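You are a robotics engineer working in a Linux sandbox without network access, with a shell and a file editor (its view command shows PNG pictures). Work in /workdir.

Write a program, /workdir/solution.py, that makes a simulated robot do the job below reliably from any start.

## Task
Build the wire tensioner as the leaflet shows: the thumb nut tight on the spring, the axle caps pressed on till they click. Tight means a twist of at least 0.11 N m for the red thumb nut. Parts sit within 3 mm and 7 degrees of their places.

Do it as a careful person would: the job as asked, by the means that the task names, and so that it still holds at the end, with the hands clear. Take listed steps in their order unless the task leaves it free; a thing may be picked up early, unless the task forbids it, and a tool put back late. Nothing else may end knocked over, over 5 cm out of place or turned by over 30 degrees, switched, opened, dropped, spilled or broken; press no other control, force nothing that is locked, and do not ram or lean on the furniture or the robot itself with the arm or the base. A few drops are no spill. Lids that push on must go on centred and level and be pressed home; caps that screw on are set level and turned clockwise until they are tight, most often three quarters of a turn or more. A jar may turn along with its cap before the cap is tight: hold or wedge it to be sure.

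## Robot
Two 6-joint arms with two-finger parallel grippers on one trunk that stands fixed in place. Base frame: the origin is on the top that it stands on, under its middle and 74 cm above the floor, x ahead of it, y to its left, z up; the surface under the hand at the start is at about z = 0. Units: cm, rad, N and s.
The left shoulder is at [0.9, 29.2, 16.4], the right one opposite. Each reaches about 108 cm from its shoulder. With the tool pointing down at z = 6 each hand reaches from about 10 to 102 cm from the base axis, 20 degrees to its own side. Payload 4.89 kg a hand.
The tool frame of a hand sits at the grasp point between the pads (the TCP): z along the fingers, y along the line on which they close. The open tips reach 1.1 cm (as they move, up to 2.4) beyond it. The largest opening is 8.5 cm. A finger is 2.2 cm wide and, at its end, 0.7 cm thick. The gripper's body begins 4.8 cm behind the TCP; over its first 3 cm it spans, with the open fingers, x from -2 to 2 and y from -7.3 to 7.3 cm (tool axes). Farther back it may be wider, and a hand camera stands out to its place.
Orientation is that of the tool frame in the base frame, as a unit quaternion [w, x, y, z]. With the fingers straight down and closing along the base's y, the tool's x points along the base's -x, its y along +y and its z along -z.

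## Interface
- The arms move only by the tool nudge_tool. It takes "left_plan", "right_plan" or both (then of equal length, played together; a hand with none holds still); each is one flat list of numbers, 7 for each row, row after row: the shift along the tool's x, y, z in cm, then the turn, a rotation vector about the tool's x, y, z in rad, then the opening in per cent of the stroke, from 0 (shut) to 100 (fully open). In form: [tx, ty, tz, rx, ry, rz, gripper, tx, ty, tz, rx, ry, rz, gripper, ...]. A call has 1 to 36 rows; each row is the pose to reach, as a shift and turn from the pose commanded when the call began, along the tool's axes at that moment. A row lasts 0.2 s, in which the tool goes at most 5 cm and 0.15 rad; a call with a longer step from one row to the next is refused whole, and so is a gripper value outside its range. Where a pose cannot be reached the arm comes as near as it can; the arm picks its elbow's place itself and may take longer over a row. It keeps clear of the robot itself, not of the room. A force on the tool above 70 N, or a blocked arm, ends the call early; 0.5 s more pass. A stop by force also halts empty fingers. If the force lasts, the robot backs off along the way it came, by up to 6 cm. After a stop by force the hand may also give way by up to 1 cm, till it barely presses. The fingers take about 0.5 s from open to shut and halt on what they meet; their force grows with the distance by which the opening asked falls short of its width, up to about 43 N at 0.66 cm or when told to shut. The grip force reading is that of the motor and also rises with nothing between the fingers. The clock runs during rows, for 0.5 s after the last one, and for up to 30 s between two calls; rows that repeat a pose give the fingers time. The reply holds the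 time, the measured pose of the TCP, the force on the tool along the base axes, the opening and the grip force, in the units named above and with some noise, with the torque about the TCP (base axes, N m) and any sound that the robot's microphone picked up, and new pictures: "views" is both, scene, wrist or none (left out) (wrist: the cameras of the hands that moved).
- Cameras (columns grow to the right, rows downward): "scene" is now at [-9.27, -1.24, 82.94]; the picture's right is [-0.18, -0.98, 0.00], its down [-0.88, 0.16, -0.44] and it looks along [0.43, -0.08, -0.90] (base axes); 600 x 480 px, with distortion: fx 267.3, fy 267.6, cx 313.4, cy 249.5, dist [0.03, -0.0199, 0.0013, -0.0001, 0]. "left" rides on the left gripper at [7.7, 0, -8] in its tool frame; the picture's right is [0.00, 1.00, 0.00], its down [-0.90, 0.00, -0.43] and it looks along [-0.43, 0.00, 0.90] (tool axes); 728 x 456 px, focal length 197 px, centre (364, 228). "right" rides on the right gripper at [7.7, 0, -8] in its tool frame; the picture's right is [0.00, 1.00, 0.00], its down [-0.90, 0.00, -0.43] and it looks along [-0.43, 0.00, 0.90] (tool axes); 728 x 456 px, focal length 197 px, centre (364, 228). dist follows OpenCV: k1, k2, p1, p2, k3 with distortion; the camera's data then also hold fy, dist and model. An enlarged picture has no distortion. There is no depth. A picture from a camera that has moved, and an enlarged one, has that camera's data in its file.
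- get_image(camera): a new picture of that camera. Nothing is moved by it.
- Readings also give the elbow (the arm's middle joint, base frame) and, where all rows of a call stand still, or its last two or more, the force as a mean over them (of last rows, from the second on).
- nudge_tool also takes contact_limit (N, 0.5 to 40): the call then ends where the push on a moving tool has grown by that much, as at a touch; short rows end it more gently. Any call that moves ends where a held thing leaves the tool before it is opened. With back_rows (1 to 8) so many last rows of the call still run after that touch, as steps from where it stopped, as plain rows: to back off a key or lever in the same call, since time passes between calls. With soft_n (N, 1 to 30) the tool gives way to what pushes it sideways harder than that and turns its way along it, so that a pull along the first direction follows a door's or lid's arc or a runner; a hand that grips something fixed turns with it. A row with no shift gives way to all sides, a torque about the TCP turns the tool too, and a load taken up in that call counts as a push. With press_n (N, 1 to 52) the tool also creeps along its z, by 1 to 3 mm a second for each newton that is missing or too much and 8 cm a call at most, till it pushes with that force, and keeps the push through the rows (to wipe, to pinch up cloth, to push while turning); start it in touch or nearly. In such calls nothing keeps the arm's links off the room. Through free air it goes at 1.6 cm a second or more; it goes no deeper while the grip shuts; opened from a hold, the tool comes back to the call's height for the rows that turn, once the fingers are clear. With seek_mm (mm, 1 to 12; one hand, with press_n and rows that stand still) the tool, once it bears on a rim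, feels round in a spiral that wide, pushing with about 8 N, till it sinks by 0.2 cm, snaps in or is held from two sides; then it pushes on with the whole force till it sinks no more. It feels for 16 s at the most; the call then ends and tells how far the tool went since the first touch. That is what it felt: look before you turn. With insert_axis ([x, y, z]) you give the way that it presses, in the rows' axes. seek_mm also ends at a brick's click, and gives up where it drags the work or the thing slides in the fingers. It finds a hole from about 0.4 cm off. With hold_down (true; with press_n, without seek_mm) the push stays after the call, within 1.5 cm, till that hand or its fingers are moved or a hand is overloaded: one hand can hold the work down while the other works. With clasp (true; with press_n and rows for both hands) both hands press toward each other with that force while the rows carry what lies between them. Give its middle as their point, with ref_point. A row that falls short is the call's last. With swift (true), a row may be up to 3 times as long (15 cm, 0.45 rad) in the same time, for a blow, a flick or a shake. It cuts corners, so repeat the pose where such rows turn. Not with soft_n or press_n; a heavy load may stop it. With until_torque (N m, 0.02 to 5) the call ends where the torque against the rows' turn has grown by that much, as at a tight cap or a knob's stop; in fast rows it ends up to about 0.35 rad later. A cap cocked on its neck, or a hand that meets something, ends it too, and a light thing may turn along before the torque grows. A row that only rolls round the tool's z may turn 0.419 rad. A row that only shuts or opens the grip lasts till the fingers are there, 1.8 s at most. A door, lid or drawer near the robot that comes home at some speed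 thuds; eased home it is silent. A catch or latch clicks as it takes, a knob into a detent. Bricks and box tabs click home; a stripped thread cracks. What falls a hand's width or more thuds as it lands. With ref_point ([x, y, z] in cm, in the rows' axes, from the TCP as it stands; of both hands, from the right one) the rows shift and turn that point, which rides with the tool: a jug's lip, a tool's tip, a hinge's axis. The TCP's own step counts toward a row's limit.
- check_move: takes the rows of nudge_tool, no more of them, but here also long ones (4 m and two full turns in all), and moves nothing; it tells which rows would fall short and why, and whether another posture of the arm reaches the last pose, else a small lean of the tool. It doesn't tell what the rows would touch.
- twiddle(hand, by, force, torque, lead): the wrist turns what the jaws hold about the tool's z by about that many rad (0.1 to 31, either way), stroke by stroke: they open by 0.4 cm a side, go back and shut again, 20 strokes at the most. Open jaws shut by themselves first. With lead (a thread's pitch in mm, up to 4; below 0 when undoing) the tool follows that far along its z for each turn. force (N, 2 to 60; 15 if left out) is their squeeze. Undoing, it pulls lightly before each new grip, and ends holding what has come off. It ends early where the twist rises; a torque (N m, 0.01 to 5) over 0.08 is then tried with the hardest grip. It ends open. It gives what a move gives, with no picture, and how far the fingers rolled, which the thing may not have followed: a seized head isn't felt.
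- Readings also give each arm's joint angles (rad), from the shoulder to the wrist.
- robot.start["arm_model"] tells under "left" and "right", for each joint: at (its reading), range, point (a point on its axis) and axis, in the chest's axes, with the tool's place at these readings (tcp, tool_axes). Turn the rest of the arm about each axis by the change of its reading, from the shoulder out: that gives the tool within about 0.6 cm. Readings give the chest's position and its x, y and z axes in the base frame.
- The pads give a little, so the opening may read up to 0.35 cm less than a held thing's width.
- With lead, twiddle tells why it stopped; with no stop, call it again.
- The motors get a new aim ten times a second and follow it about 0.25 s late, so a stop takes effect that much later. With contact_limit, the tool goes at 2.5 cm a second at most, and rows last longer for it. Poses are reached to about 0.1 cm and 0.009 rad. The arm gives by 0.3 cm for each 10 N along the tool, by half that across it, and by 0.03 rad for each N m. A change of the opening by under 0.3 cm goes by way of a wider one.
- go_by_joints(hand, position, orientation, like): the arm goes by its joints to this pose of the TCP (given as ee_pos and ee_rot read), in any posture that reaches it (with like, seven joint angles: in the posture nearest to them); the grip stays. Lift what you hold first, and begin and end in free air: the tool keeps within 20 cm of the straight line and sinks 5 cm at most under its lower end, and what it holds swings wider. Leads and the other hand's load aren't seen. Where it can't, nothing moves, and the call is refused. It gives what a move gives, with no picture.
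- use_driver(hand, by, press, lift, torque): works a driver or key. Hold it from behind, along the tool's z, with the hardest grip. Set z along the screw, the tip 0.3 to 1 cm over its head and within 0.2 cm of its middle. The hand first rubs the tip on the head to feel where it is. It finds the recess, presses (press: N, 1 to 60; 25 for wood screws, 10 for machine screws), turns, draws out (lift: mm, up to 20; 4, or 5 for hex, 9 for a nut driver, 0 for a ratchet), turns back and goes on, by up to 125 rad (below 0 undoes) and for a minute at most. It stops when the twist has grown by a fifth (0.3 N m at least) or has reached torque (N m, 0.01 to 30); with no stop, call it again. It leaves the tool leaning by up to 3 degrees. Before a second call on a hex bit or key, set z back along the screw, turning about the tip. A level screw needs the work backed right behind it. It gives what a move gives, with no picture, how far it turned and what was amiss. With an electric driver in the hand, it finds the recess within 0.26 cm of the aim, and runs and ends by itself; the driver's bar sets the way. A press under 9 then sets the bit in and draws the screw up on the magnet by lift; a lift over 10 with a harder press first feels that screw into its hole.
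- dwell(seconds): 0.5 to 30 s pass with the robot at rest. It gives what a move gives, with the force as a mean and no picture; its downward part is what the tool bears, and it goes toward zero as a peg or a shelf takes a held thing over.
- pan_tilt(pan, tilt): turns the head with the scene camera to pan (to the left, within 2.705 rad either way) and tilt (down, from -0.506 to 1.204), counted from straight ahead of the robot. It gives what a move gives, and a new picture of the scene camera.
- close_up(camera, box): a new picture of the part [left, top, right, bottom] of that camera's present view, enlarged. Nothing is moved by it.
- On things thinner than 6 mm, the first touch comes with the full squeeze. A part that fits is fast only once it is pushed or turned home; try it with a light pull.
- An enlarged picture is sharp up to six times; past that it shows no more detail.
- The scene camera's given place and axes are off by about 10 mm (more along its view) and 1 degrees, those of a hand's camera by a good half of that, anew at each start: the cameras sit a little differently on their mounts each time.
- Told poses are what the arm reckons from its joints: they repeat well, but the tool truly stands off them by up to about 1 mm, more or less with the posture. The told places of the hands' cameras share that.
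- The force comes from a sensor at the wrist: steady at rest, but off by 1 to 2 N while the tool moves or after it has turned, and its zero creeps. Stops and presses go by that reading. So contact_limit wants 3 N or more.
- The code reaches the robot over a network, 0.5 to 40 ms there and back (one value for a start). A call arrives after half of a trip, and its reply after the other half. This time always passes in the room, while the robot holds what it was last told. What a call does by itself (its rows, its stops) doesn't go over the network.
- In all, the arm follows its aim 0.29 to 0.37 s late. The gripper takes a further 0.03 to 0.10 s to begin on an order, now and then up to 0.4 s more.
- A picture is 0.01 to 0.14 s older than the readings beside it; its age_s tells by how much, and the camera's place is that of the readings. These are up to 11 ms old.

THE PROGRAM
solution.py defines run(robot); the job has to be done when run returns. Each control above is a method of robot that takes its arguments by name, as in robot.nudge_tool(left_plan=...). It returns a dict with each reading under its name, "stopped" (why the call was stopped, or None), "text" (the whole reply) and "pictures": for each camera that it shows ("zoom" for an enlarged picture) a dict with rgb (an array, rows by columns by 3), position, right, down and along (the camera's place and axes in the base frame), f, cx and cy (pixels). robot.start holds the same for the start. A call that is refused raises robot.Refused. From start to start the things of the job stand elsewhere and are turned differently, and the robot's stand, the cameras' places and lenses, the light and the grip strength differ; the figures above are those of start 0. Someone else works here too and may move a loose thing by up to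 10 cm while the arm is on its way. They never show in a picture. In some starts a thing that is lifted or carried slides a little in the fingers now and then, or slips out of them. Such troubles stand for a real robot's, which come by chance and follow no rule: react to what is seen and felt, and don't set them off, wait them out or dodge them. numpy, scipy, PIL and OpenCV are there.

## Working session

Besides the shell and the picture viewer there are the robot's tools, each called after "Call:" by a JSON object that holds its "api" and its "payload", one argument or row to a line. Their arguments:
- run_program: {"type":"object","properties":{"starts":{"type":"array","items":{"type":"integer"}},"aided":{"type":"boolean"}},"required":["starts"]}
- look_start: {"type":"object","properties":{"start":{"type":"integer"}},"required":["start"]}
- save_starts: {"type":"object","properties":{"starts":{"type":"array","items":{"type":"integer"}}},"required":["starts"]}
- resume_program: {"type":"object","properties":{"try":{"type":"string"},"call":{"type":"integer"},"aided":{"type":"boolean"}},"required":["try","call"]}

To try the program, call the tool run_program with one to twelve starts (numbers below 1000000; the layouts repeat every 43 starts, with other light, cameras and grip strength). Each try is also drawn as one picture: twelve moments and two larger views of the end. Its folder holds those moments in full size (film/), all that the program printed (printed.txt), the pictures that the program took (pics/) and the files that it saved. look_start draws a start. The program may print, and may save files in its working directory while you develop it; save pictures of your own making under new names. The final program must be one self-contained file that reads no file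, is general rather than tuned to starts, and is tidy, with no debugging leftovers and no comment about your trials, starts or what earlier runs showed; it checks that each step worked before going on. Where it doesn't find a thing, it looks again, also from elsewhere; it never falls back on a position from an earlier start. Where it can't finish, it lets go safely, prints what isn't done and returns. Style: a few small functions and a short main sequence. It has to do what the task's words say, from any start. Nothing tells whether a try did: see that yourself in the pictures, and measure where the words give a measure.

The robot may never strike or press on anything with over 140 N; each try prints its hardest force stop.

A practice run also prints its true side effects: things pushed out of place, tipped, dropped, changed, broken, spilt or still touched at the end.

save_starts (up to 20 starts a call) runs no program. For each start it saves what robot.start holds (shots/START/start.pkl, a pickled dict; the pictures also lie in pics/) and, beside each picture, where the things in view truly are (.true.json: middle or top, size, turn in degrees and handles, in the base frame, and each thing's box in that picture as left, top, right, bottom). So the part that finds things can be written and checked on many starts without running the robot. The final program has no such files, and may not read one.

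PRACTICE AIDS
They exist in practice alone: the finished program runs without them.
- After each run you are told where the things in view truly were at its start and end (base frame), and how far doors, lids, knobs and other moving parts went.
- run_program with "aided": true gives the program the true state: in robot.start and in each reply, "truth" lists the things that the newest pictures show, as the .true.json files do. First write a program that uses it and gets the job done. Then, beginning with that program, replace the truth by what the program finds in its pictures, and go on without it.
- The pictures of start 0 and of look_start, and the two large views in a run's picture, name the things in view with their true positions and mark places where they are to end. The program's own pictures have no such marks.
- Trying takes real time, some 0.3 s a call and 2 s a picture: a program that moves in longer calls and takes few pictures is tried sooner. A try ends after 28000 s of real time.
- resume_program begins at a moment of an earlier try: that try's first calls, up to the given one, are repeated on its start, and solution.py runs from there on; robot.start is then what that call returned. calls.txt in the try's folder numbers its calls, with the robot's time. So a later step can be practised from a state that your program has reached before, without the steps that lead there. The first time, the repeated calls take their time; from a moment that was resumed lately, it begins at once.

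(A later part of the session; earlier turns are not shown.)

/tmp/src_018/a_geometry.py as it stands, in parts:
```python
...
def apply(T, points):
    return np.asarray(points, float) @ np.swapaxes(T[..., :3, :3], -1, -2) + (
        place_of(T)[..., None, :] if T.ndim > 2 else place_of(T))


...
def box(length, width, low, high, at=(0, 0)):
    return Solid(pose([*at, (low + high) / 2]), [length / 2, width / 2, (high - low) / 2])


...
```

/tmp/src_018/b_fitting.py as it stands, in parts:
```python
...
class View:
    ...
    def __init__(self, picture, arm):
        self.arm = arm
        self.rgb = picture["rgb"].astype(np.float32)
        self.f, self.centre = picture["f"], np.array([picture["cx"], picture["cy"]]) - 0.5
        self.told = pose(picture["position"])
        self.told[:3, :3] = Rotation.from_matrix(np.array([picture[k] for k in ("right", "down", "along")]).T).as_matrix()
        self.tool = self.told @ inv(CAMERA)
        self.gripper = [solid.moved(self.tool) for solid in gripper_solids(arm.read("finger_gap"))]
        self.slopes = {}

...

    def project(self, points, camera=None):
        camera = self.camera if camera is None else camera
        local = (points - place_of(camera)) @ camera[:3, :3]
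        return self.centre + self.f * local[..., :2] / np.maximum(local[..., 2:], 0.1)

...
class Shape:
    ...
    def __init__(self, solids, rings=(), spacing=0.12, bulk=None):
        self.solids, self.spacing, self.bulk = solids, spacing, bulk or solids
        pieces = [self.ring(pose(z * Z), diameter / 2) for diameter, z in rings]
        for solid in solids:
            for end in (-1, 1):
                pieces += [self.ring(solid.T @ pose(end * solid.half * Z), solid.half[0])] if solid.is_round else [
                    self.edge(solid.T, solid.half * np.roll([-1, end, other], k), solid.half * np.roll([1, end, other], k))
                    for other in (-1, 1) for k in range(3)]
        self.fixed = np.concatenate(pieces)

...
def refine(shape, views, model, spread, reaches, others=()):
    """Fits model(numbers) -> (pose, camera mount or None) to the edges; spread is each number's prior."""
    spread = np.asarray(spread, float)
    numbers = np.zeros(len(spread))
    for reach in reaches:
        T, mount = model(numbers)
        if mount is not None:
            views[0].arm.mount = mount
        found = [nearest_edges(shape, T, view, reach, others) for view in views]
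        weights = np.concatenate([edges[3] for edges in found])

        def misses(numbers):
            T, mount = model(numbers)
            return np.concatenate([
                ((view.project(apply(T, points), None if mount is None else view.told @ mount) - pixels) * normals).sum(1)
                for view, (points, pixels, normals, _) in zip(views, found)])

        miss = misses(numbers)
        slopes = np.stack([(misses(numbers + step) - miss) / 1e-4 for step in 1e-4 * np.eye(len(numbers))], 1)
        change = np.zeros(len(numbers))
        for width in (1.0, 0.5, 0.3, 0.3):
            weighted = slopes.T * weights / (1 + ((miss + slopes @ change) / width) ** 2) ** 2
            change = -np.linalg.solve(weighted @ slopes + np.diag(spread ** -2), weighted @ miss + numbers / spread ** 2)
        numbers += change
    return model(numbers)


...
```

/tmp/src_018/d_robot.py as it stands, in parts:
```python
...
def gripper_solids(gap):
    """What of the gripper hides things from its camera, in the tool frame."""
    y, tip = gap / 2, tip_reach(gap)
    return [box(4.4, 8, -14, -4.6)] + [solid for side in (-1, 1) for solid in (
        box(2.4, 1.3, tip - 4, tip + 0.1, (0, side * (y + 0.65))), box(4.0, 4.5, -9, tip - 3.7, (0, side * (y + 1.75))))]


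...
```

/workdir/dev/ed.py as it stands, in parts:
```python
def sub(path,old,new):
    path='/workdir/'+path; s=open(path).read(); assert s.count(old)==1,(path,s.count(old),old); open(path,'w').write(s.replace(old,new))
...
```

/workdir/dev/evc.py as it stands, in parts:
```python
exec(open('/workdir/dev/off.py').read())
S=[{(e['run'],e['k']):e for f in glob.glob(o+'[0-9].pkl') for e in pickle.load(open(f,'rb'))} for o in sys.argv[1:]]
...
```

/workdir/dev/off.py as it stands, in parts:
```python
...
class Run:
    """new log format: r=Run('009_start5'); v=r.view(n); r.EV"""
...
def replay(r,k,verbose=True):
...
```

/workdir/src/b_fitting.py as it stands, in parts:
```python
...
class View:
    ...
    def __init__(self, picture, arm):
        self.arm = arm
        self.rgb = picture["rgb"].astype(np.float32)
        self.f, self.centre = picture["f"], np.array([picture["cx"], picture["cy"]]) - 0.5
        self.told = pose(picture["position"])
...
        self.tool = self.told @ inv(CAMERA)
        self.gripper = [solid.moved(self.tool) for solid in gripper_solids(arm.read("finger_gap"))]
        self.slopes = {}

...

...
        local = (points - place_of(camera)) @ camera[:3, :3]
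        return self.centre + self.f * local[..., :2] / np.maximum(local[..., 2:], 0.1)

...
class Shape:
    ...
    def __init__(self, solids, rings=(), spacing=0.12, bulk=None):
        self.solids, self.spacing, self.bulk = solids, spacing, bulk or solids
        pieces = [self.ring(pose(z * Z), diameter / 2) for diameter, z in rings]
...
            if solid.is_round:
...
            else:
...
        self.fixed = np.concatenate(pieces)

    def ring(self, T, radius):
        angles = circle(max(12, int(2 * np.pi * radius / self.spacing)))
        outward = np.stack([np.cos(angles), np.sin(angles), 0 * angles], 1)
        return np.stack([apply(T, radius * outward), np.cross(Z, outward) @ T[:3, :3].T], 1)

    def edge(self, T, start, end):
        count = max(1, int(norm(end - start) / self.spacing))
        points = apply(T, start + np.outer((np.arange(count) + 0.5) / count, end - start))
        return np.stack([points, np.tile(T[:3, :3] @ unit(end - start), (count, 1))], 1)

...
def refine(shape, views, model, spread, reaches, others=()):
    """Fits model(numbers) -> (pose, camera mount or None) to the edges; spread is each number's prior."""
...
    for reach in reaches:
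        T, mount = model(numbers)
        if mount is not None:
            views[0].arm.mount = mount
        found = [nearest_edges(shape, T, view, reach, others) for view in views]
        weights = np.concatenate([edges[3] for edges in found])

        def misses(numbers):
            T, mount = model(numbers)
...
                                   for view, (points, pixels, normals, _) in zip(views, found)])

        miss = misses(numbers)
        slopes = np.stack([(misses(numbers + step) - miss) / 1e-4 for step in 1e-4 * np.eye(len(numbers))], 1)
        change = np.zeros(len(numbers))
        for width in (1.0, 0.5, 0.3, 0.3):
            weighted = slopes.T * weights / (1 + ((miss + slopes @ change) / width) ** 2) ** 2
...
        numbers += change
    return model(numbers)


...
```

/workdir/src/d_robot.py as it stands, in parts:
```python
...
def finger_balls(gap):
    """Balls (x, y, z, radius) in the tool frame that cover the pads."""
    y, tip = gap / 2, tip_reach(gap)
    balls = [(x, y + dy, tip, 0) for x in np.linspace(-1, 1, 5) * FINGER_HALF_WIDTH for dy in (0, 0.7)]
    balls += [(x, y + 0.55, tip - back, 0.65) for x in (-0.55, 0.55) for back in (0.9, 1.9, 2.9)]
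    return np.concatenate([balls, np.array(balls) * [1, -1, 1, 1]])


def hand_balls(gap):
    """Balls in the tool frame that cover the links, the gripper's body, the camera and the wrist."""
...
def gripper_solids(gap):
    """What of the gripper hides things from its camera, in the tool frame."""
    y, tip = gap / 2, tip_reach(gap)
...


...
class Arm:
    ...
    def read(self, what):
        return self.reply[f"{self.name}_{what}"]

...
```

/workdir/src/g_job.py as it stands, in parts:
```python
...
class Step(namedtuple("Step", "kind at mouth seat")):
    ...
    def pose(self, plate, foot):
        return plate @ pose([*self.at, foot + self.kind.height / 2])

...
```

```bash
cd /workdir/dev && python3 - <<'E'
from ed import *
sub('src/b_fitting.py','''        self.told[:3, :3] = Rotation.from_matrix(np.array([picture[k] for k in ("right", "down", "along")]).T).as_matrix()
''','''        axes = np.array([picture[axis] for axis in ("right", "down", "along")])
        self.told[:3, :3] = Rotation.from_matrix(axes.T).as_matrix()
''')
sub('src/b_fitting.py','''        for solid in solids:
            for end in (-1, 1):
                pieces += [self.ring(solid.T @ pose(end * solid.half * Z), solid.half[0])] if solid.is_round else [
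                    self.edge(solid.T, solid.half * np.roll([-1, end, other], k), solid.half * np.roll([1, end, other], k))
                    for other in (-1, 1) for k in range(3)]
''','''        for solid, end in itertools.product(solids, (-1, 1)):
            if solid.is_round:
                pieces.append(self.ring(solid.T @ pose(end * solid.half * Z), solid.half[0]))
            else:
                pieces += [self.edge(solid.T, *solid.half * np.roll([[-1, end, other], [1, end, other]], axis, 1))
                           for other in (-1, 1) for axis in range(3)]
''')
sub('src/b_fitting.py','''            return np.concatenate([
                ((view.project(apply(T, points), None if mount is None else view.told @ mount) - pixels) * normals).sum(1)
                for view, (points, pixels, normals, _) in zip(views, found)])
''','''            return np.concatenate([((view.project(apply(T, points), mount) - pixels) * normals).sum(1)
                                   for view, (points, pixels, normals, _) in zip(views, found)])
''')
sub('src/b_fitting.py','''    def project(self, points, camera=None):
        camera = self.camera if camera is None else camera
''','''    def project(self, points, mount=None):
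        camera = self.camera if mount is None else self.told @ mount
''')
sub('src/b_fitting.py','''            change = -np.linalg.solve(weighted @ slopes + np.diag(spread ** -2), weighted @ miss + numbers / spread ** 2)
''','''            change = -np.linalg.solve(weighted @ slopes + prior, weighted @ miss + prior @ numbers)
''')
sub('src/b_fitting.py','''    spread = np.asarray(spread, float)
    numbers = np.zeros(len(spread))
''','''    numbers, prior = np.zeros(len(spread)), np.diag(1 / np.square(spread))
''')
sub('src/d_robot.py','''    return [box(4.4, 8, -14, -4.6)] + [solid for side in (-1, 1) for solid in (
        box(2.4, 1.3, tip - 4, tip + 0.1, (0, side * (y + 0.65))), box(4.0, 4.5, -9, tip - 3.7, (0, side * (y + 1.75))))]
''','''    pads = [box(2.4, 1.3, tip - 4, tip + 0.1, (0, side * (y + 0.65))) for side in (-1, 1)]
    links = [box(4.0, 4.5, -9, tip - 3.7, (0, side * (y + 1.75))) for side in (-1, 1)]
    return [box(4.4, 8, -14, -4.6), *pads, *links]
''')
E
cd ..; awk 'length>120{print FILENAME": "FNR": "length}' src/*.py; ./mk.sh && python3 - <<'E'
exec(open('dev/off.py').read())
r=Run('020_start12'); replay(r,0); replay(r,2)
E
cd dev; (timeout 300 python3 mock.py 0 14 odd > /tmp/m1.txt 2>&1 &) ; timeout 300 python3 mock.py 100 140 hard > /tmp/m2.txt 2>&1; cat /tmp/m1.txt /tmp/m2.txt | cut -c1-170
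```

```text
  ok  axle cap       0.64 err [ 0.01 -0.04  0.  ] tilt 0/0 
  ok  axle cap       0.63 err [ 0.03 -0.03  0.  ] tilt 0/0 
  ok  felt pad       0.61 err [-0.17 -0.01 -0.06] tilt 0/0 
  ok  large pulley   0.59 err [0.08 0.04 0.  ] tilt 0/0 
  ok  wire guide     0.50 err [-0.09  0.02  0.  ] tilt 0/0 yaw 144/-33
  ok  small pulley   0.49 err [-0.07  0.02  0.49] tilt 16/0 
  ok  spring         0.43 err [-0.06  0.13 -0.02] tilt 0/0 
  FALSE pressure disc 0.20 at [ 47.  -22.8   1.8] tilt 90
  FALSE wire guide   0.17 at [ 35.7 -18.9   1.7] tilt 89
  ok  wire guide     0.49 err [0.01 0.09 0.  ] tilt 0/0 yaw 146/-33
0 ok axle cap [12.7 33.1  0.8] t180 az14 pl[27.  4.] 22s >r stage9 p135/l44 p59/l30
1 ok axle cap [28.7 -9.6  1.5] t89 az103 pl[27.  4.] 7s p59/l30
2 ok spring [11.6 -6.4  0.9] t180 az60 pl[27. -1.] 13s stage9 p165/l15 p59/l30
3 ok pressure disc [ 27.7 -11.5   2.1] t180 az31 pl[27. -6.] 13s stage8 >l stage8 p120/l59 p0/l0
4 FAIL axle cap [26.   3.4  2.3] t180 az103 pl[27.  9.] 32s [there is no way to take the axle cap] [there is no way to take the axle cap] [there is no way to take the axl
5 ok axle cap [15.3  3.8  0.7] t89 az170 pl[27.  9.] 9s stage8 p90/l0 p59/l30
6 ok wire guide [ 42.4 -35.3   0.6] t89 az172 pl[27.  4.] 5s stage2 >l stage2 p59/l29 p0/l0
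7 ok pressure disc [ 17.3 -15.6   0.6] t180 az-19 pl[27.  4.] 6s stage8 p120/l59 p0/l0
8 ok pressure disc [ 16.3 -26.2   0.6] t179 az-110 pl[27. -1.] 11s >l stage14 p180/l0 stage8 p120/l59 p0/l0
9 FAIL spring [  7.9 -30.5   0.7] t89 az118 pl[27.  9.] 11s >l [there is no way to take the spring] [there is no way to take the spring] [there is no way to take the spri
10 ok axle cap [19.9 15.1  0.8] t180 az91 pl[27.  9.] 20s stage9 p165/l15 p59/l30
11 ok pressure disc [17.5  7.   1.4] t180 az-80 pl[17. -6.] 7s stage8 p120/l59 p0/l0
12 ok wire guide [25.6 33.2  0.6] t89 az-86 pl[27. -1.] 2s p59/l30
13 ok pressure disc [ 40.8 -24.4   0.6] t180 az-22 pl[27.  9.] 5s stage8 p120/l59 p0/l0
100 ok thumb nut [48.9 47.3  0.6] t0 az0 pl[27.  9.] 3s >l p0/l0
101 ok axle cap [22.3  0.2  0.7] t89 az92 pl[22.  9.] 10s stage8 p75/l14 p59/l29
102 ok felt pad [11.3  2.3  0.4] t0 az0 pl[27. -6.] 5s p15/l15
103 ok felt pad [37.6 -5.9  0.4] t0 az0 pl[27. -1.] 3s p0/l0
104 ok pressure disc [16.5 32.9  1.1] t17 az176 pl[27.  9.] 4s >r p15/l8
105 ok pressure disc [ 32.3 -20.1   0.6] t0 az0 pl[22.  4.] 2s p0/l0
106 ok axle cap [35.7  3.1  0.8] t0 az0 pl[27.  9.] 3s p0/l0
107 ok pressure disc [26.4 42.2  0.6] t0 az0 pl[17.  4.] 2s >r p0/l0
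108 ok small pulley [23.1 40.3  1.2] t26 az88 pl[17.  9.] 5s p30/l7
109 ok spring [38.5 27.9  0.9] t0 az0 pl[27.  4.] 3s p0/l0
110 ok pressure disc [26.6 20.   1.3] t23 az-89 pl[27.  9.] 4s p0/l23
111 ok spring [ 36.5 -39.7   0.9] t0 az0 pl[27. -6.] 2s >r p0/l0
112 ok felt pad [ 28.5 -30.7   0.4] t0 az0 pl[17. -6.] 2s p0/l0
113 ok pressure disc [ 35.1 -29.3   0.6] t0 az0 pl[22. -6.] 3s p0/l0
114 ok pressure disc [-4.6  8.6  0.6] t0 az0 pl[17.  4.] 13s p0/l0
115 ok felt pad [16.9 34.2  0.9] t15 az-177 pl[27.  4.] 2s >r p15/l7
116 ok small pulley [ 7.8 30.2  0.6] t0 az0 pl[22. -6.] 8s >r p15/l15
117 ok felt pad [  8.9 -30.8   0.4] t0 az0 pl[17.  9.] 5s >l p15/l15
118 ok small pulley [43.7 38.2  0.6] t0 az0 pl[22.  9.] 6s p0/l0
119 ok wire guide [ 43.8 -15.2   1.8] t0 az0 pl[27.  9.] 2s p0/l0
120 ok thumb nut [24.6 -2.   1.1] t26 az90 pl[22.  9.] 3s p14/l11
121 ok felt pad [29.6 39.5  0.4] t0 az0 pl[22.  4.] 2s p0/l0
122 ok pressure disc [17.3 35.4  1.2] t19 az177 pl[27.  9.] 7s >r p30/l16
123 ok wire guide [ 5.8 29.9  1.8] t0 az0 pl[17.  4.] 4s p15/l15
124 ok thumb nut [36.5  9.5  0.6] t0 az0 pl[27.  9.] 4s p0/l0
125 ok felt pad [30.8 41.4  1. ] t17 az87 pl[27.  9.] 2s >l p15/l8
126 ok large pulley [31.9 -8.   0.6] t0 az0 pl[22. -6.] 5s p0/l0
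127 ok pressure disc [12.9 29.9  0.6] t0 az0 pl[27. -6.] 4s p0/l0
128 ok wire guide [48.7 41.3  1.8] t0 az0 pl[27.  4.] 1s >l p0/l0
129 ok small pulley [ 47.4 -37.3   0.6] t0 az0 pl[27. -1.] 2s >r p0/l0
130 ok felt pad [ 6.9 -6.   0.4] t0 az0 pl[27. -1.] 7s >r p15/l15
131 ok axle cap [36.6 21.6  0.7] t89 az34 pl[27.  4.] 8s stage8 p90/l15 p59/l29
132 ok thumb nut [40.3 17.   0.6] t0 az0 pl[27. -6.] 3s p0/l0
133 ok thumb nut [ 35.5 -14.1   1.1] t23 az2 pl[27.  9.] 2s p0/l23
134 ok felt pad [ 8.8 -3.   0.4] t0 az0 pl[27.  9.] 5s p30/l30
135 ok small pulley [8.2 3.1 0.6] t0 az0 pl[27.  4.] 6s p30/l30
136 ok spring [37.5  1.7  0.9] t0 az0 pl[27. -6.] 3s p0/l0
137 ok axle cap [39.4 40.8  0.8] t0 az0 pl[27.  9.] 2s >l p0/l0
138 ok felt pad [22.6 41.1  0.4] t0 az0 pl[27.  4.] 2s >r p0/l0
139 ok felt pad [ 10.5 -30.3   0.4] t0 az0 pl[27. -1.] 4s p15/l14
```

```bash
cd /workdir; ls; ls runs | tail -5; wc -l src/*.py solution.py; cat mk.sh
```

```text
dev
mk.sh
pics
runs
shots
solution.py
src
start0
020_start49
020_start50
020_start53
020_start54
020_start62
   135 src/a_geometry.py
   176 src/b_fitting.py
    61 src/c_parts.py
   250 src/d_robot.py
   247 src/e_finding.py
   263 src/f_planning.py
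   534 src/g_job.py
  1748 solution.py
  3414 total
#!/bin/bash
# ./mk.sh        -> solution.py with dev logging;  ./mk.sh final -> clean
if [ "$1" = final ]; then cat src/*.py > solution.py; else cat src/*.py $1 dev/spy.py > solution.py; fi
python3 -m py_compile solution.py && rm -rf __pycache__
```

```bash
cd /workdir; ./mk.sh; cat src/a_geometry.py src/b_fitting.py src/c_parts.py
```

```text
"""Builds the wire tensioner: guide, felt pads, disc, spring, thumb nut, pulleys, axle caps.

The hand cameras find everything: colour gives candidates, and shape models fitted to the edges in
several views give poses. One arm works while the other stands parked. Units are cm, rad and N;
a pose is a 4 x 4 matrix, and most functions also take a stack of them.
"""
import itertools
import re
from collections import Counter, namedtuple
from contextlib import suppress
from functools import partial

import cv2
import numpy as np
from numpy.linalg import inv, norm
from scipy.spatial.transform import Rotation

X, Y, Z = np.eye(3)


class Trouble(Exception):
    """A step did not work."""


class NoWay(Trouble):
    """The arm finds no clear way."""


# ---------------------------------------------------------------- geometry

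def pose(place=(0, 0, 0), turn=(0, 0, 0)):
    place, turn = np.broadcast_arrays(np.asarray(place, float), np.asarray(turn, float))
    T = np.tile(np.eye(4), place.shape[:-1] + (1, 1))
    T[..., :3, :3] = Rotation.from_rotvec(turn.reshape(-1, 3).copy()).as_matrix().reshape(T[..., :3, :3].shape)
    T[..., :3, 3] = place
    return T


def about(axis, angles):
    return pose(turn=np.multiply.outer(angles, axis))


def place_of(T):
    return T[..., :3, 3]


def turn_of(T):
    return Rotation.from_matrix(T[..., :3, :3]).as_rotvec()


def yaw_of(T):
    return np.arctan2(T[..., 1, 0], T[..., 0, 0])


def tilt_of(T):
    return np.arccos(np.clip(T[..., 2, 2], -1, 1))


def apply(T, points):
    return np.asarray(points, float) @ np.swapaxes(T[..., :3, :3], -1, -2) + (
        place_of(T)[..., None, :] if T.ndim > 2 else place_of(T))


def products(*stacks):
    """Every product of one pose from each stack, the first stack varying slowest."""
    result = np.eye(4)[None]
    for stack in stacks:
        result = (result[:, None] @ np.reshape(stack, (1, -1, 4, 4))).reshape(-1, 4, 4)
    return result


def unit(v):
    return v / (norm(v, axis=-1, keepdims=True) + 1e-12)


def wrap(angle):
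    return (angle + np.pi) % (2 * np.pi) - np.pi


def circle(count):
    return np.arange(count) * 2 * np.pi / count


def grid(*axes):
    return np.array(list(itertools.product(*axes)), float)


class Solid:
    """A box, or a cylinder along its z."""

    def __init__(self, T, half, is_round=False):
        self.T, self.half, self.is_round = T, np.asarray(half, float), is_round

    def moved(self, T):
        return Solid(T @ self.T, self.half, self.is_round)

    def distance(self, points):
        p = (points - place_of(self.T)) @ self.T[:3, :3]
        if self.is_round:
            q = np.stack([np.hypot(p[..., 0], p[..., 1]), np.abs(p[..., 2])], -1) - self.half[1:]
        else:
            q = np.abs(p) - self.half
        return norm(np.maximum(q, 0), axis=-1) + np.minimum(q.max(-1), 0)


def box(length, width, low, high, at=(0, 0)):
    return Solid(pose([*at, (low + high) / 2]), [length / 2, width / 2, (high - low) / 2])


def cylinder(diameter, low, high, at=(0, 0)):
    return Solid(pose([*at, (low + high) / 2]), [diameter / 2, diameter / 2, (high - low) / 2], True)


def corners(solid, levels=2):
    """Points along the upright edges of a box or round a cylinder, at so many levels."""
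    plan = [(np.cos(a), np.sin(a)) for a in circle(24)] if solid.is_round else grid([-1, 1], [-1, 1])
    return apply(solid.T, [(x, y, z) for z in np.linspace(-1, 1, levels) for x, y in plan] * solid.half)


def distance(solids, points):
    return np.min([solid.distance(points) for solid in solids] + [np.full(points.shape[:-1], 99.0)], 0)


def hidden(points, eye, solids):
    """Which points have a solid between them and the eye."""
    if not solids:
        return np.zeros(len(points), bool)
    frames, half = np.array([s.T for s in solids]), np.array([s.half for s in solids])[..., None] - 0.01
    turned = np.swapaxes(frames[:, :3, :3], 1, 2)
    start, way = turned @ (points.T - frames[:, :3, 3:]), turned @ (eye - points).T + 1e-9
    middle, spread = -start / way, np.abs(half / way)
    enter, leave = np.maximum((middle - spread).max(1), 0), np.minimum((middle + spread).min(1), 1)
    nearest = np.clip(-(start * way)[:, :2].sum(1) / (way[:, :2] ** 2).sum(1), enter, leave)
    aside = np.hypot(start[:, 0] + nearest * way[:, 0], start[:, 1] + nearest * way[:, 1])
    return ((enter < leave) & ((aside < half[:, 0]) | [[not s.is_round] for s in solids])).any(0)

# ---------------------------------------------------------------- fitting shapes to pictures

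class View:
    """A picture of a hand camera, with the camera's pose."""

    def __init__(self, picture, arm):
        self.arm = arm
        self.rgb = picture["rgb"].astype(np.float32)
        self.f, self.centre = picture["f"], np.array([picture["cx"], picture["cy"]]) - 0.5
        self.told = pose(picture["position"])
        axes = np.array([picture[axis] for axis in ("right", "down", "along")])
        self.told[:3, :3] = Rotation.from_matrix(axes.T).as_matrix()
        self.tool = self.told @ inv(CAMERA)
        self.gripper = [solid.moved(self.tool) for solid in gripper_solids(arm.read("finger_gap"))]
        self.slopes = {}

    @property
    def camera(self):
        return self.told @ self.arm.mount

    def project(self, points, mount=None):
        camera = self.camera if mount is None else self.told @ mount
        local = (points - place_of(camera)) @ camera[:3, :3]
        return self.centre + self.f * local[..., :2] / np.maximum(local[..., 2:], 0.1)

    def scale(self, point):
        """Pixels for each cm at a point."""
        return self.f / max((point - place_of(self.camera)) @ self.camera[:3, 2], 1.0)

    def frames(self, points):
        pixels = self.project(points)
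        return ((pixels > 2) & (pixels < np.array(self.rgb.shape[1::-1]) - 3)).all(-1)

    def shows(self, points, solids=()):
        """Which points are in the picture, and hidden neither by the gripper nor by the solids."""
        return self.frames(points) & ~hidden(points, place_of(self.camera), [*self.gripper, *solids])

    def slope(self, pixels, normals, blur):
        """How strong an edge runs across the normals at the pixels, from 0 to 1."""
        blur = max(0.8, 2 ** (round(2 * np.log2(blur)) / 2))
        if blur not in self.slopes:
            light = np.sqrt(cv2.GaussianBlur(self.rgb, (0, 0), blur) + 4)
            grey = light.mean(2, keepdims=True)
            light = (grey + 2 * (light - grey)) * blur
            self.slopes[blur] = [cv2.Sobel(light, -1, *order, ksize=1) for order in ((1, 0), (0, 1))]
        dx, dy = (sample(image, pixels) for image in self.slopes[blur])
        across = norm(dx * normals[..., :1] + dy * normals[..., 1:], axis=-1)
        along = norm(dx * normals[..., 1:] - dy * normals[..., :1], axis=-1)
        strength = np.maximum(across - along, 0)
        return strength / (strength + 1.0)


def sample(image, pixels):
    flat = pixels.reshape(-1, pixels.shape[-2], 2).astype(np.float32)
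    return cv2.remap(image, flat, None, cv2.INTER_LINEAR).reshape(pixels.shape[:-1] + (-1,))


class Shape:
    """Solids, and circles drawn on them, whose edges a picture shows; the bulk is what to keep clear of."""

    def __init__(self, solids, rings=(), spacing=0.12, bulk=None):
        self.solids, self.spacing, self.bulk = solids, spacing, bulk or solids
        pieces = [self.ring(pose(z * Z), diameter / 2) for diameter, z in rings]
        for solid, end in itertools.product(solids, (-1, 1)):
            if solid.is_round:
                pieces.append(self.ring(solid.T @ pose(end * solid.half * Z), solid.half[0]))
            else:
                pieces += [self.edge(solid.T, *solid.half * np.roll([[-1, end, other], [1, end, other]], axis, 1))
                           for other in (-1, 1) for axis in range(3)]
        self.fixed = np.concatenate(pieces)

    def ring(self, T, radius):
        angles = circle(max(12, int(2 * np.pi * radius / self.spacing)))
        outward = np.stack([np.cos(angles), np.sin(angles), 0 * angles], 1)
        return np.stack([apply(T, radius * outward), np.cross(Z, outward) @ T[:3, :3].T], 1)

    def edge(self, T, start, end):
        count = max(1, int(norm(end - start) / self.spacing))
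        points = apply(T, start + np.outer((np.arange(count) + 0.5) / count, end - start))
        return np.stack([points, np.tile(T[:3, :3] @ unit(end - start), (count, 1))], 1)

    def outline(self, T, view, others=()):
        """The edge points that the view shows of the shape at T, and their directions, in its own frame."""
        eye, pieces = apply(inv(T), place_of(view.camera)), [self.fixed]
        for solid in self.solids:
            x, y, _ = apply(inv(solid.T), eye)
            if solid.is_round and np.hypot(x, y) > 1.5 * solid.half[0]:
                for angle in np.arctan2(y, x) + np.array([-1, 1]) * np.arccos(solid.half[0] / np.hypot(x, y)):
                    flank = solid.half * [np.cos(angle), np.sin(angle), 1]
                    pieces.append(self.edge(solid.T, flank * [1, 1, -1], flank))
        edges = np.concatenate(pieces)
        edges = edges[~hidden(edges[:, 0], eye, self.solids)]
        edges = edges[view.shows(apply(T, edges[:, 0]), others)]
        return edges[:, 0], edges[:, 1]


def drawn(shape, T, view, others):
    """The shape's edge points in its own frame, their pixels and their normals in the picture."""
    points, directions = shape.outline(T, view, others)
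    pixels = view.project(apply(T, points))
    ahead = unit(view.project(apply(T, points + 0.01 * directions)) - pixels)
    return points, pixels, ahead[:, ::-1] * [1, -1]


def match(shape, T, views, blur, shifts=np.zeros((1, 3)), others=()):
    """How well the shape's edges lie on the views' edges, for each shift of the pose."""
    total, count = np.zeros(len(shifts)), 10
    for view in views:
        points, _, normals = drawn(shape, T, view, others)
        every = max(1, int(blur / shape.spacing))
        if len(points):
            pixels = view.project(apply(T, points[::every]) + shifts[:, None])
            total += every * view.slope(pixels, normals[::every], blur * view.scale(place_of(T))).sum(1)
            count += every * len(points[::every])
    return total / count


def nearest_edges(shape, T, view, reach, others):
    """Edge points of the shape, each with the picture's edge nearest to it and a weight."""
    points, pixels, normals = drawn(shape, T, view, others)
    if not len(points):
        return points, pixels, normals, np.zeros(0)
    reach = max(reach * view.scale(place_of(T)), 2.5)
    steps = np.linspace(-reach, reach, 17)
    strength = view.slope(pixels[:, None] + steps[:, None] * normals[:, None], normals[:, None], reach / 5)
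    before, at, after = strength[:, :-2], strength[:, 1:-1], strength[:, 2:]
    peaks = at * (at >= before) * (at > after) * (1 - 0.6 * (steps[1:-1] / reach) ** 2)
    best = np.arange(len(points)), peaks.argmax(1)
    between = 0.5 * (after[best] - before[best]) / np.maximum(2 * at[best] - before[best] - after[best], 1e-6)
    offsets = steps[1:-1][best[1]] + np.clip(between, -0.5, 0.5) * (steps[1] - steps[0])
    return points, pixels + offsets[:, None] * normals, normals / reach, peaks[best]


def refine(shape, views, model, spread, reaches, others=()):
    """Fits model(numbers) -> (pose, camera mount or None) to the edges; spread is each number's prior."""
    numbers, prior = np.zeros(len(spread)), np.diag(1 / np.square(spread))
    for reach in reaches:
        T, mount = model(numbers)
        if mount is not None:
            views[0].arm.mount = mount
        found = [nearest_edges(shape, T, view, reach, others) for view in views]
        weights = np.concatenate([edges[3] for edges in found])

        def misses(numbers):
            T, mount = model(numbers)
            return np.concatenate([((view.project(apply(T, points), mount) - pixels) * normals).sum(1)
                                   for view, (points, pixels, normals, _) in zip(views, found)])

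        miss = misses(numbers)
        slopes = np.stack([(misses(numbers + step) - miss) / 1e-4 for step in 1e-4 * np.eye(len(numbers))], 1)
        change = np.zeros(len(numbers))
        for width in (1.0, 0.5, 0.3, 0.3):
            weighted = slopes.T * weights / (1 + ((miss + slopes @ change) / width) ** 2) ** 2
            change = -np.linalg.solve(weighted @ slopes + prior, weighted @ miss + prior @ numbers)
        numbers += change
    return model(numbers)


def narrowing(reach):
    return np.geomspace(reach, 0.05, 7)


def fit(shape, T, views, reach, spread=(1, 1, 1, 0.5, 0.5, 0.5), frame=np.eye(4), others=()):
    """Refines a pose; spread tells how freely it may shift along and turn about the frame's axes."""
    pivot = frame.copy()
    pivot[:3, 3] = place_of(T)
    free = np.flatnonzero(spread)

    def model(numbers):
        move = np.zeros(6)
        move[free] = numbers
        return pivot @ pose(move[:3], move[3:]) @ inv(pivot) @ T, None

    return refine(shape, views, model, np.asarray(spread)[free], narrowing(reach), others)[0]


# ---------------------------------------------------------------- the things of the job

PLATE_TOP, SEAT_TOP, STUD_TOP, COLLAR_TOP, AXLE_TOP, SOCKET_TOP = 1.6, 2.2, 8.2, 2.4, 4.8, 3.0
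STUD, MIDDLE_AXLE, CORNER_AXLE, SOCKET = (-3.0, 1.4), (2.2, -1.8), (5.6, 2.2), (-6.6, -2.4)
AXLES = (MIDDLE_AXLE, CORNER_AXLE)
PLATE = Shape([box(15.95, 9.95, 0.16, 1.54), box(1.44, 1.84, 1.54, SOCKET_TOP, SOCKET),
               cylinder(3.6, 1.54, 2.12, STUD), cylinder(0.55, 2.12, 6.25, STUD), cylinder(0.6, 6.25, 8.1, STUD),
               *[cylinder(1.17, 1.54, 2.3, axle) for axle in AXLES],
               *[cylinder(0.58, 2.3, 4.75, axle) for axle in AXLES]], spacing=0.2)
BRAKE_BOARD = Shape([box(20, 17, 0, 0.8), cylinder(0.6, 0.8, 1.6, (-6.3, -4.7))], spacing=0.3)
PULLEY_BOARD = Shape([box(20, 17, 0, 0.8), box(1.6, 2.05, 0.8, 2.1, (6.7, 0))], spacing=0.3)
LEAFLET_FOOT = pose([0, -9.4, 0], -0.46 * X)
LEAFLET = Shape([box(42, 0.1, 0, 29.6).moved(LEAFLET_FOOT)], spacing=0.5,
                bulk=[box(42, 12, 0, 29.6, (0, 5.9)).moved(LEAFLET_FOOT), box(42, 19.3, 0, 0.5)])
LEAFLET_BERTH = box(45, 13, 7, 31, (0, 5.2)).moved(LEAFLET_FOOT)  # the arms give the light sheet more room
UPRIGHT, LYING, INVERTED = about(Y, np.array([0, np.pi / 2, np.pi]))


class Kind(Shape):
    """A kind of part. Its frame is at its middle, with z upward as it is to sit."""

    def __init__(self, name, colour, solids, rings=(), band=None, reversible=False):
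        super().__init__(solids, rings)
        self.name, self.colour, self.reversible, self.is_round = name, colour, reversible, solids[0].is_round
        self.corners = np.concatenate([corners(solid) for solid in solids])
        self.radius, self.height = self.corners[:, 1].max(), np.ptp(self.corners[:, 2])
        self.band = band or (2 * self.radius, -self.height / 2, self.height / 2)
        self.symmetries = about(Z, circle(24 if self.is_round else 2))


def ring_kind(name, colour, width, height, diameters):
    rings = [(diameter, side * height / 2) for diameter in diameters for side in (-1, 1)]
    return Kind(name, colour, [cylinder(width, -height / 2, height / 2)], rings, reversible=True)


FELT = ring_kind("felt pad", "beige", 3.4, 0.88, [0.7])
SPRING = ring_kind("spring", "dark", 1.35, 1.75, [1.05])
NUT = ring_kind("thumb nut", "red", 2.35, 1.25, [0.76])
LARGE_PULLEY = ring_kind("large pulley", "dark", 4.4, 1.2, [1.41, 0.79])
SMALL_PULLEY = ring_kind("small pulley", "dark", 3.0, 1.2, [1.41, 0.79])
DISC = Kind("pressure disc", "steel", [cylinder(3.58, -0.6, -0.42), cylinder(2.0, -0.42, 0.58)],
            [(0.8, 0.58), (0.8, -0.6)], band=(2.0, -0.3, 0.6))
CAP = Kind("axle cap", "yellow", [cylinder(1.4, -0.8, 0.56), cylinder(1.0, 0.775, 0.78)],
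           [(0.7, -0.8), (1.41, 0.3)], band=(1.4, -0.8, 0.6))
GUIDE = Kind("wire guide", "steel", [box(0.96, 1.95, -0.4, 1.8), box(0.6, 1.0, -1.8, -0.4),
                                     cylinder(1.15, -0.55, 0.55).moved(pose(0.72 * Z) @ LYING)], band=(2.0, -0.3, 1.7))
EYELET = np.array([(side * 0.57, 0.42 * np.cos(a), 0.72 + 0.42 * np.sin(a)) for side in (-1, 1) for a in circle(12)])
KINDS = (NUT, CAP, LARGE_PULLEY, SMALL_PULLEY, SPRING, FELT, DISC, GUIDE)


class Thing:
    """A shape at a pose."""

    def __init__(self, shape, T, score=1.0):
        self.shape, self.T, self.score, self.place = shape, T, score, place_of(T)
        self.solids = [solid.moved(T) for solid in shape.bulk]


def solids_of(things):
    return [solid for thing in things for solid in thing.solids]
```

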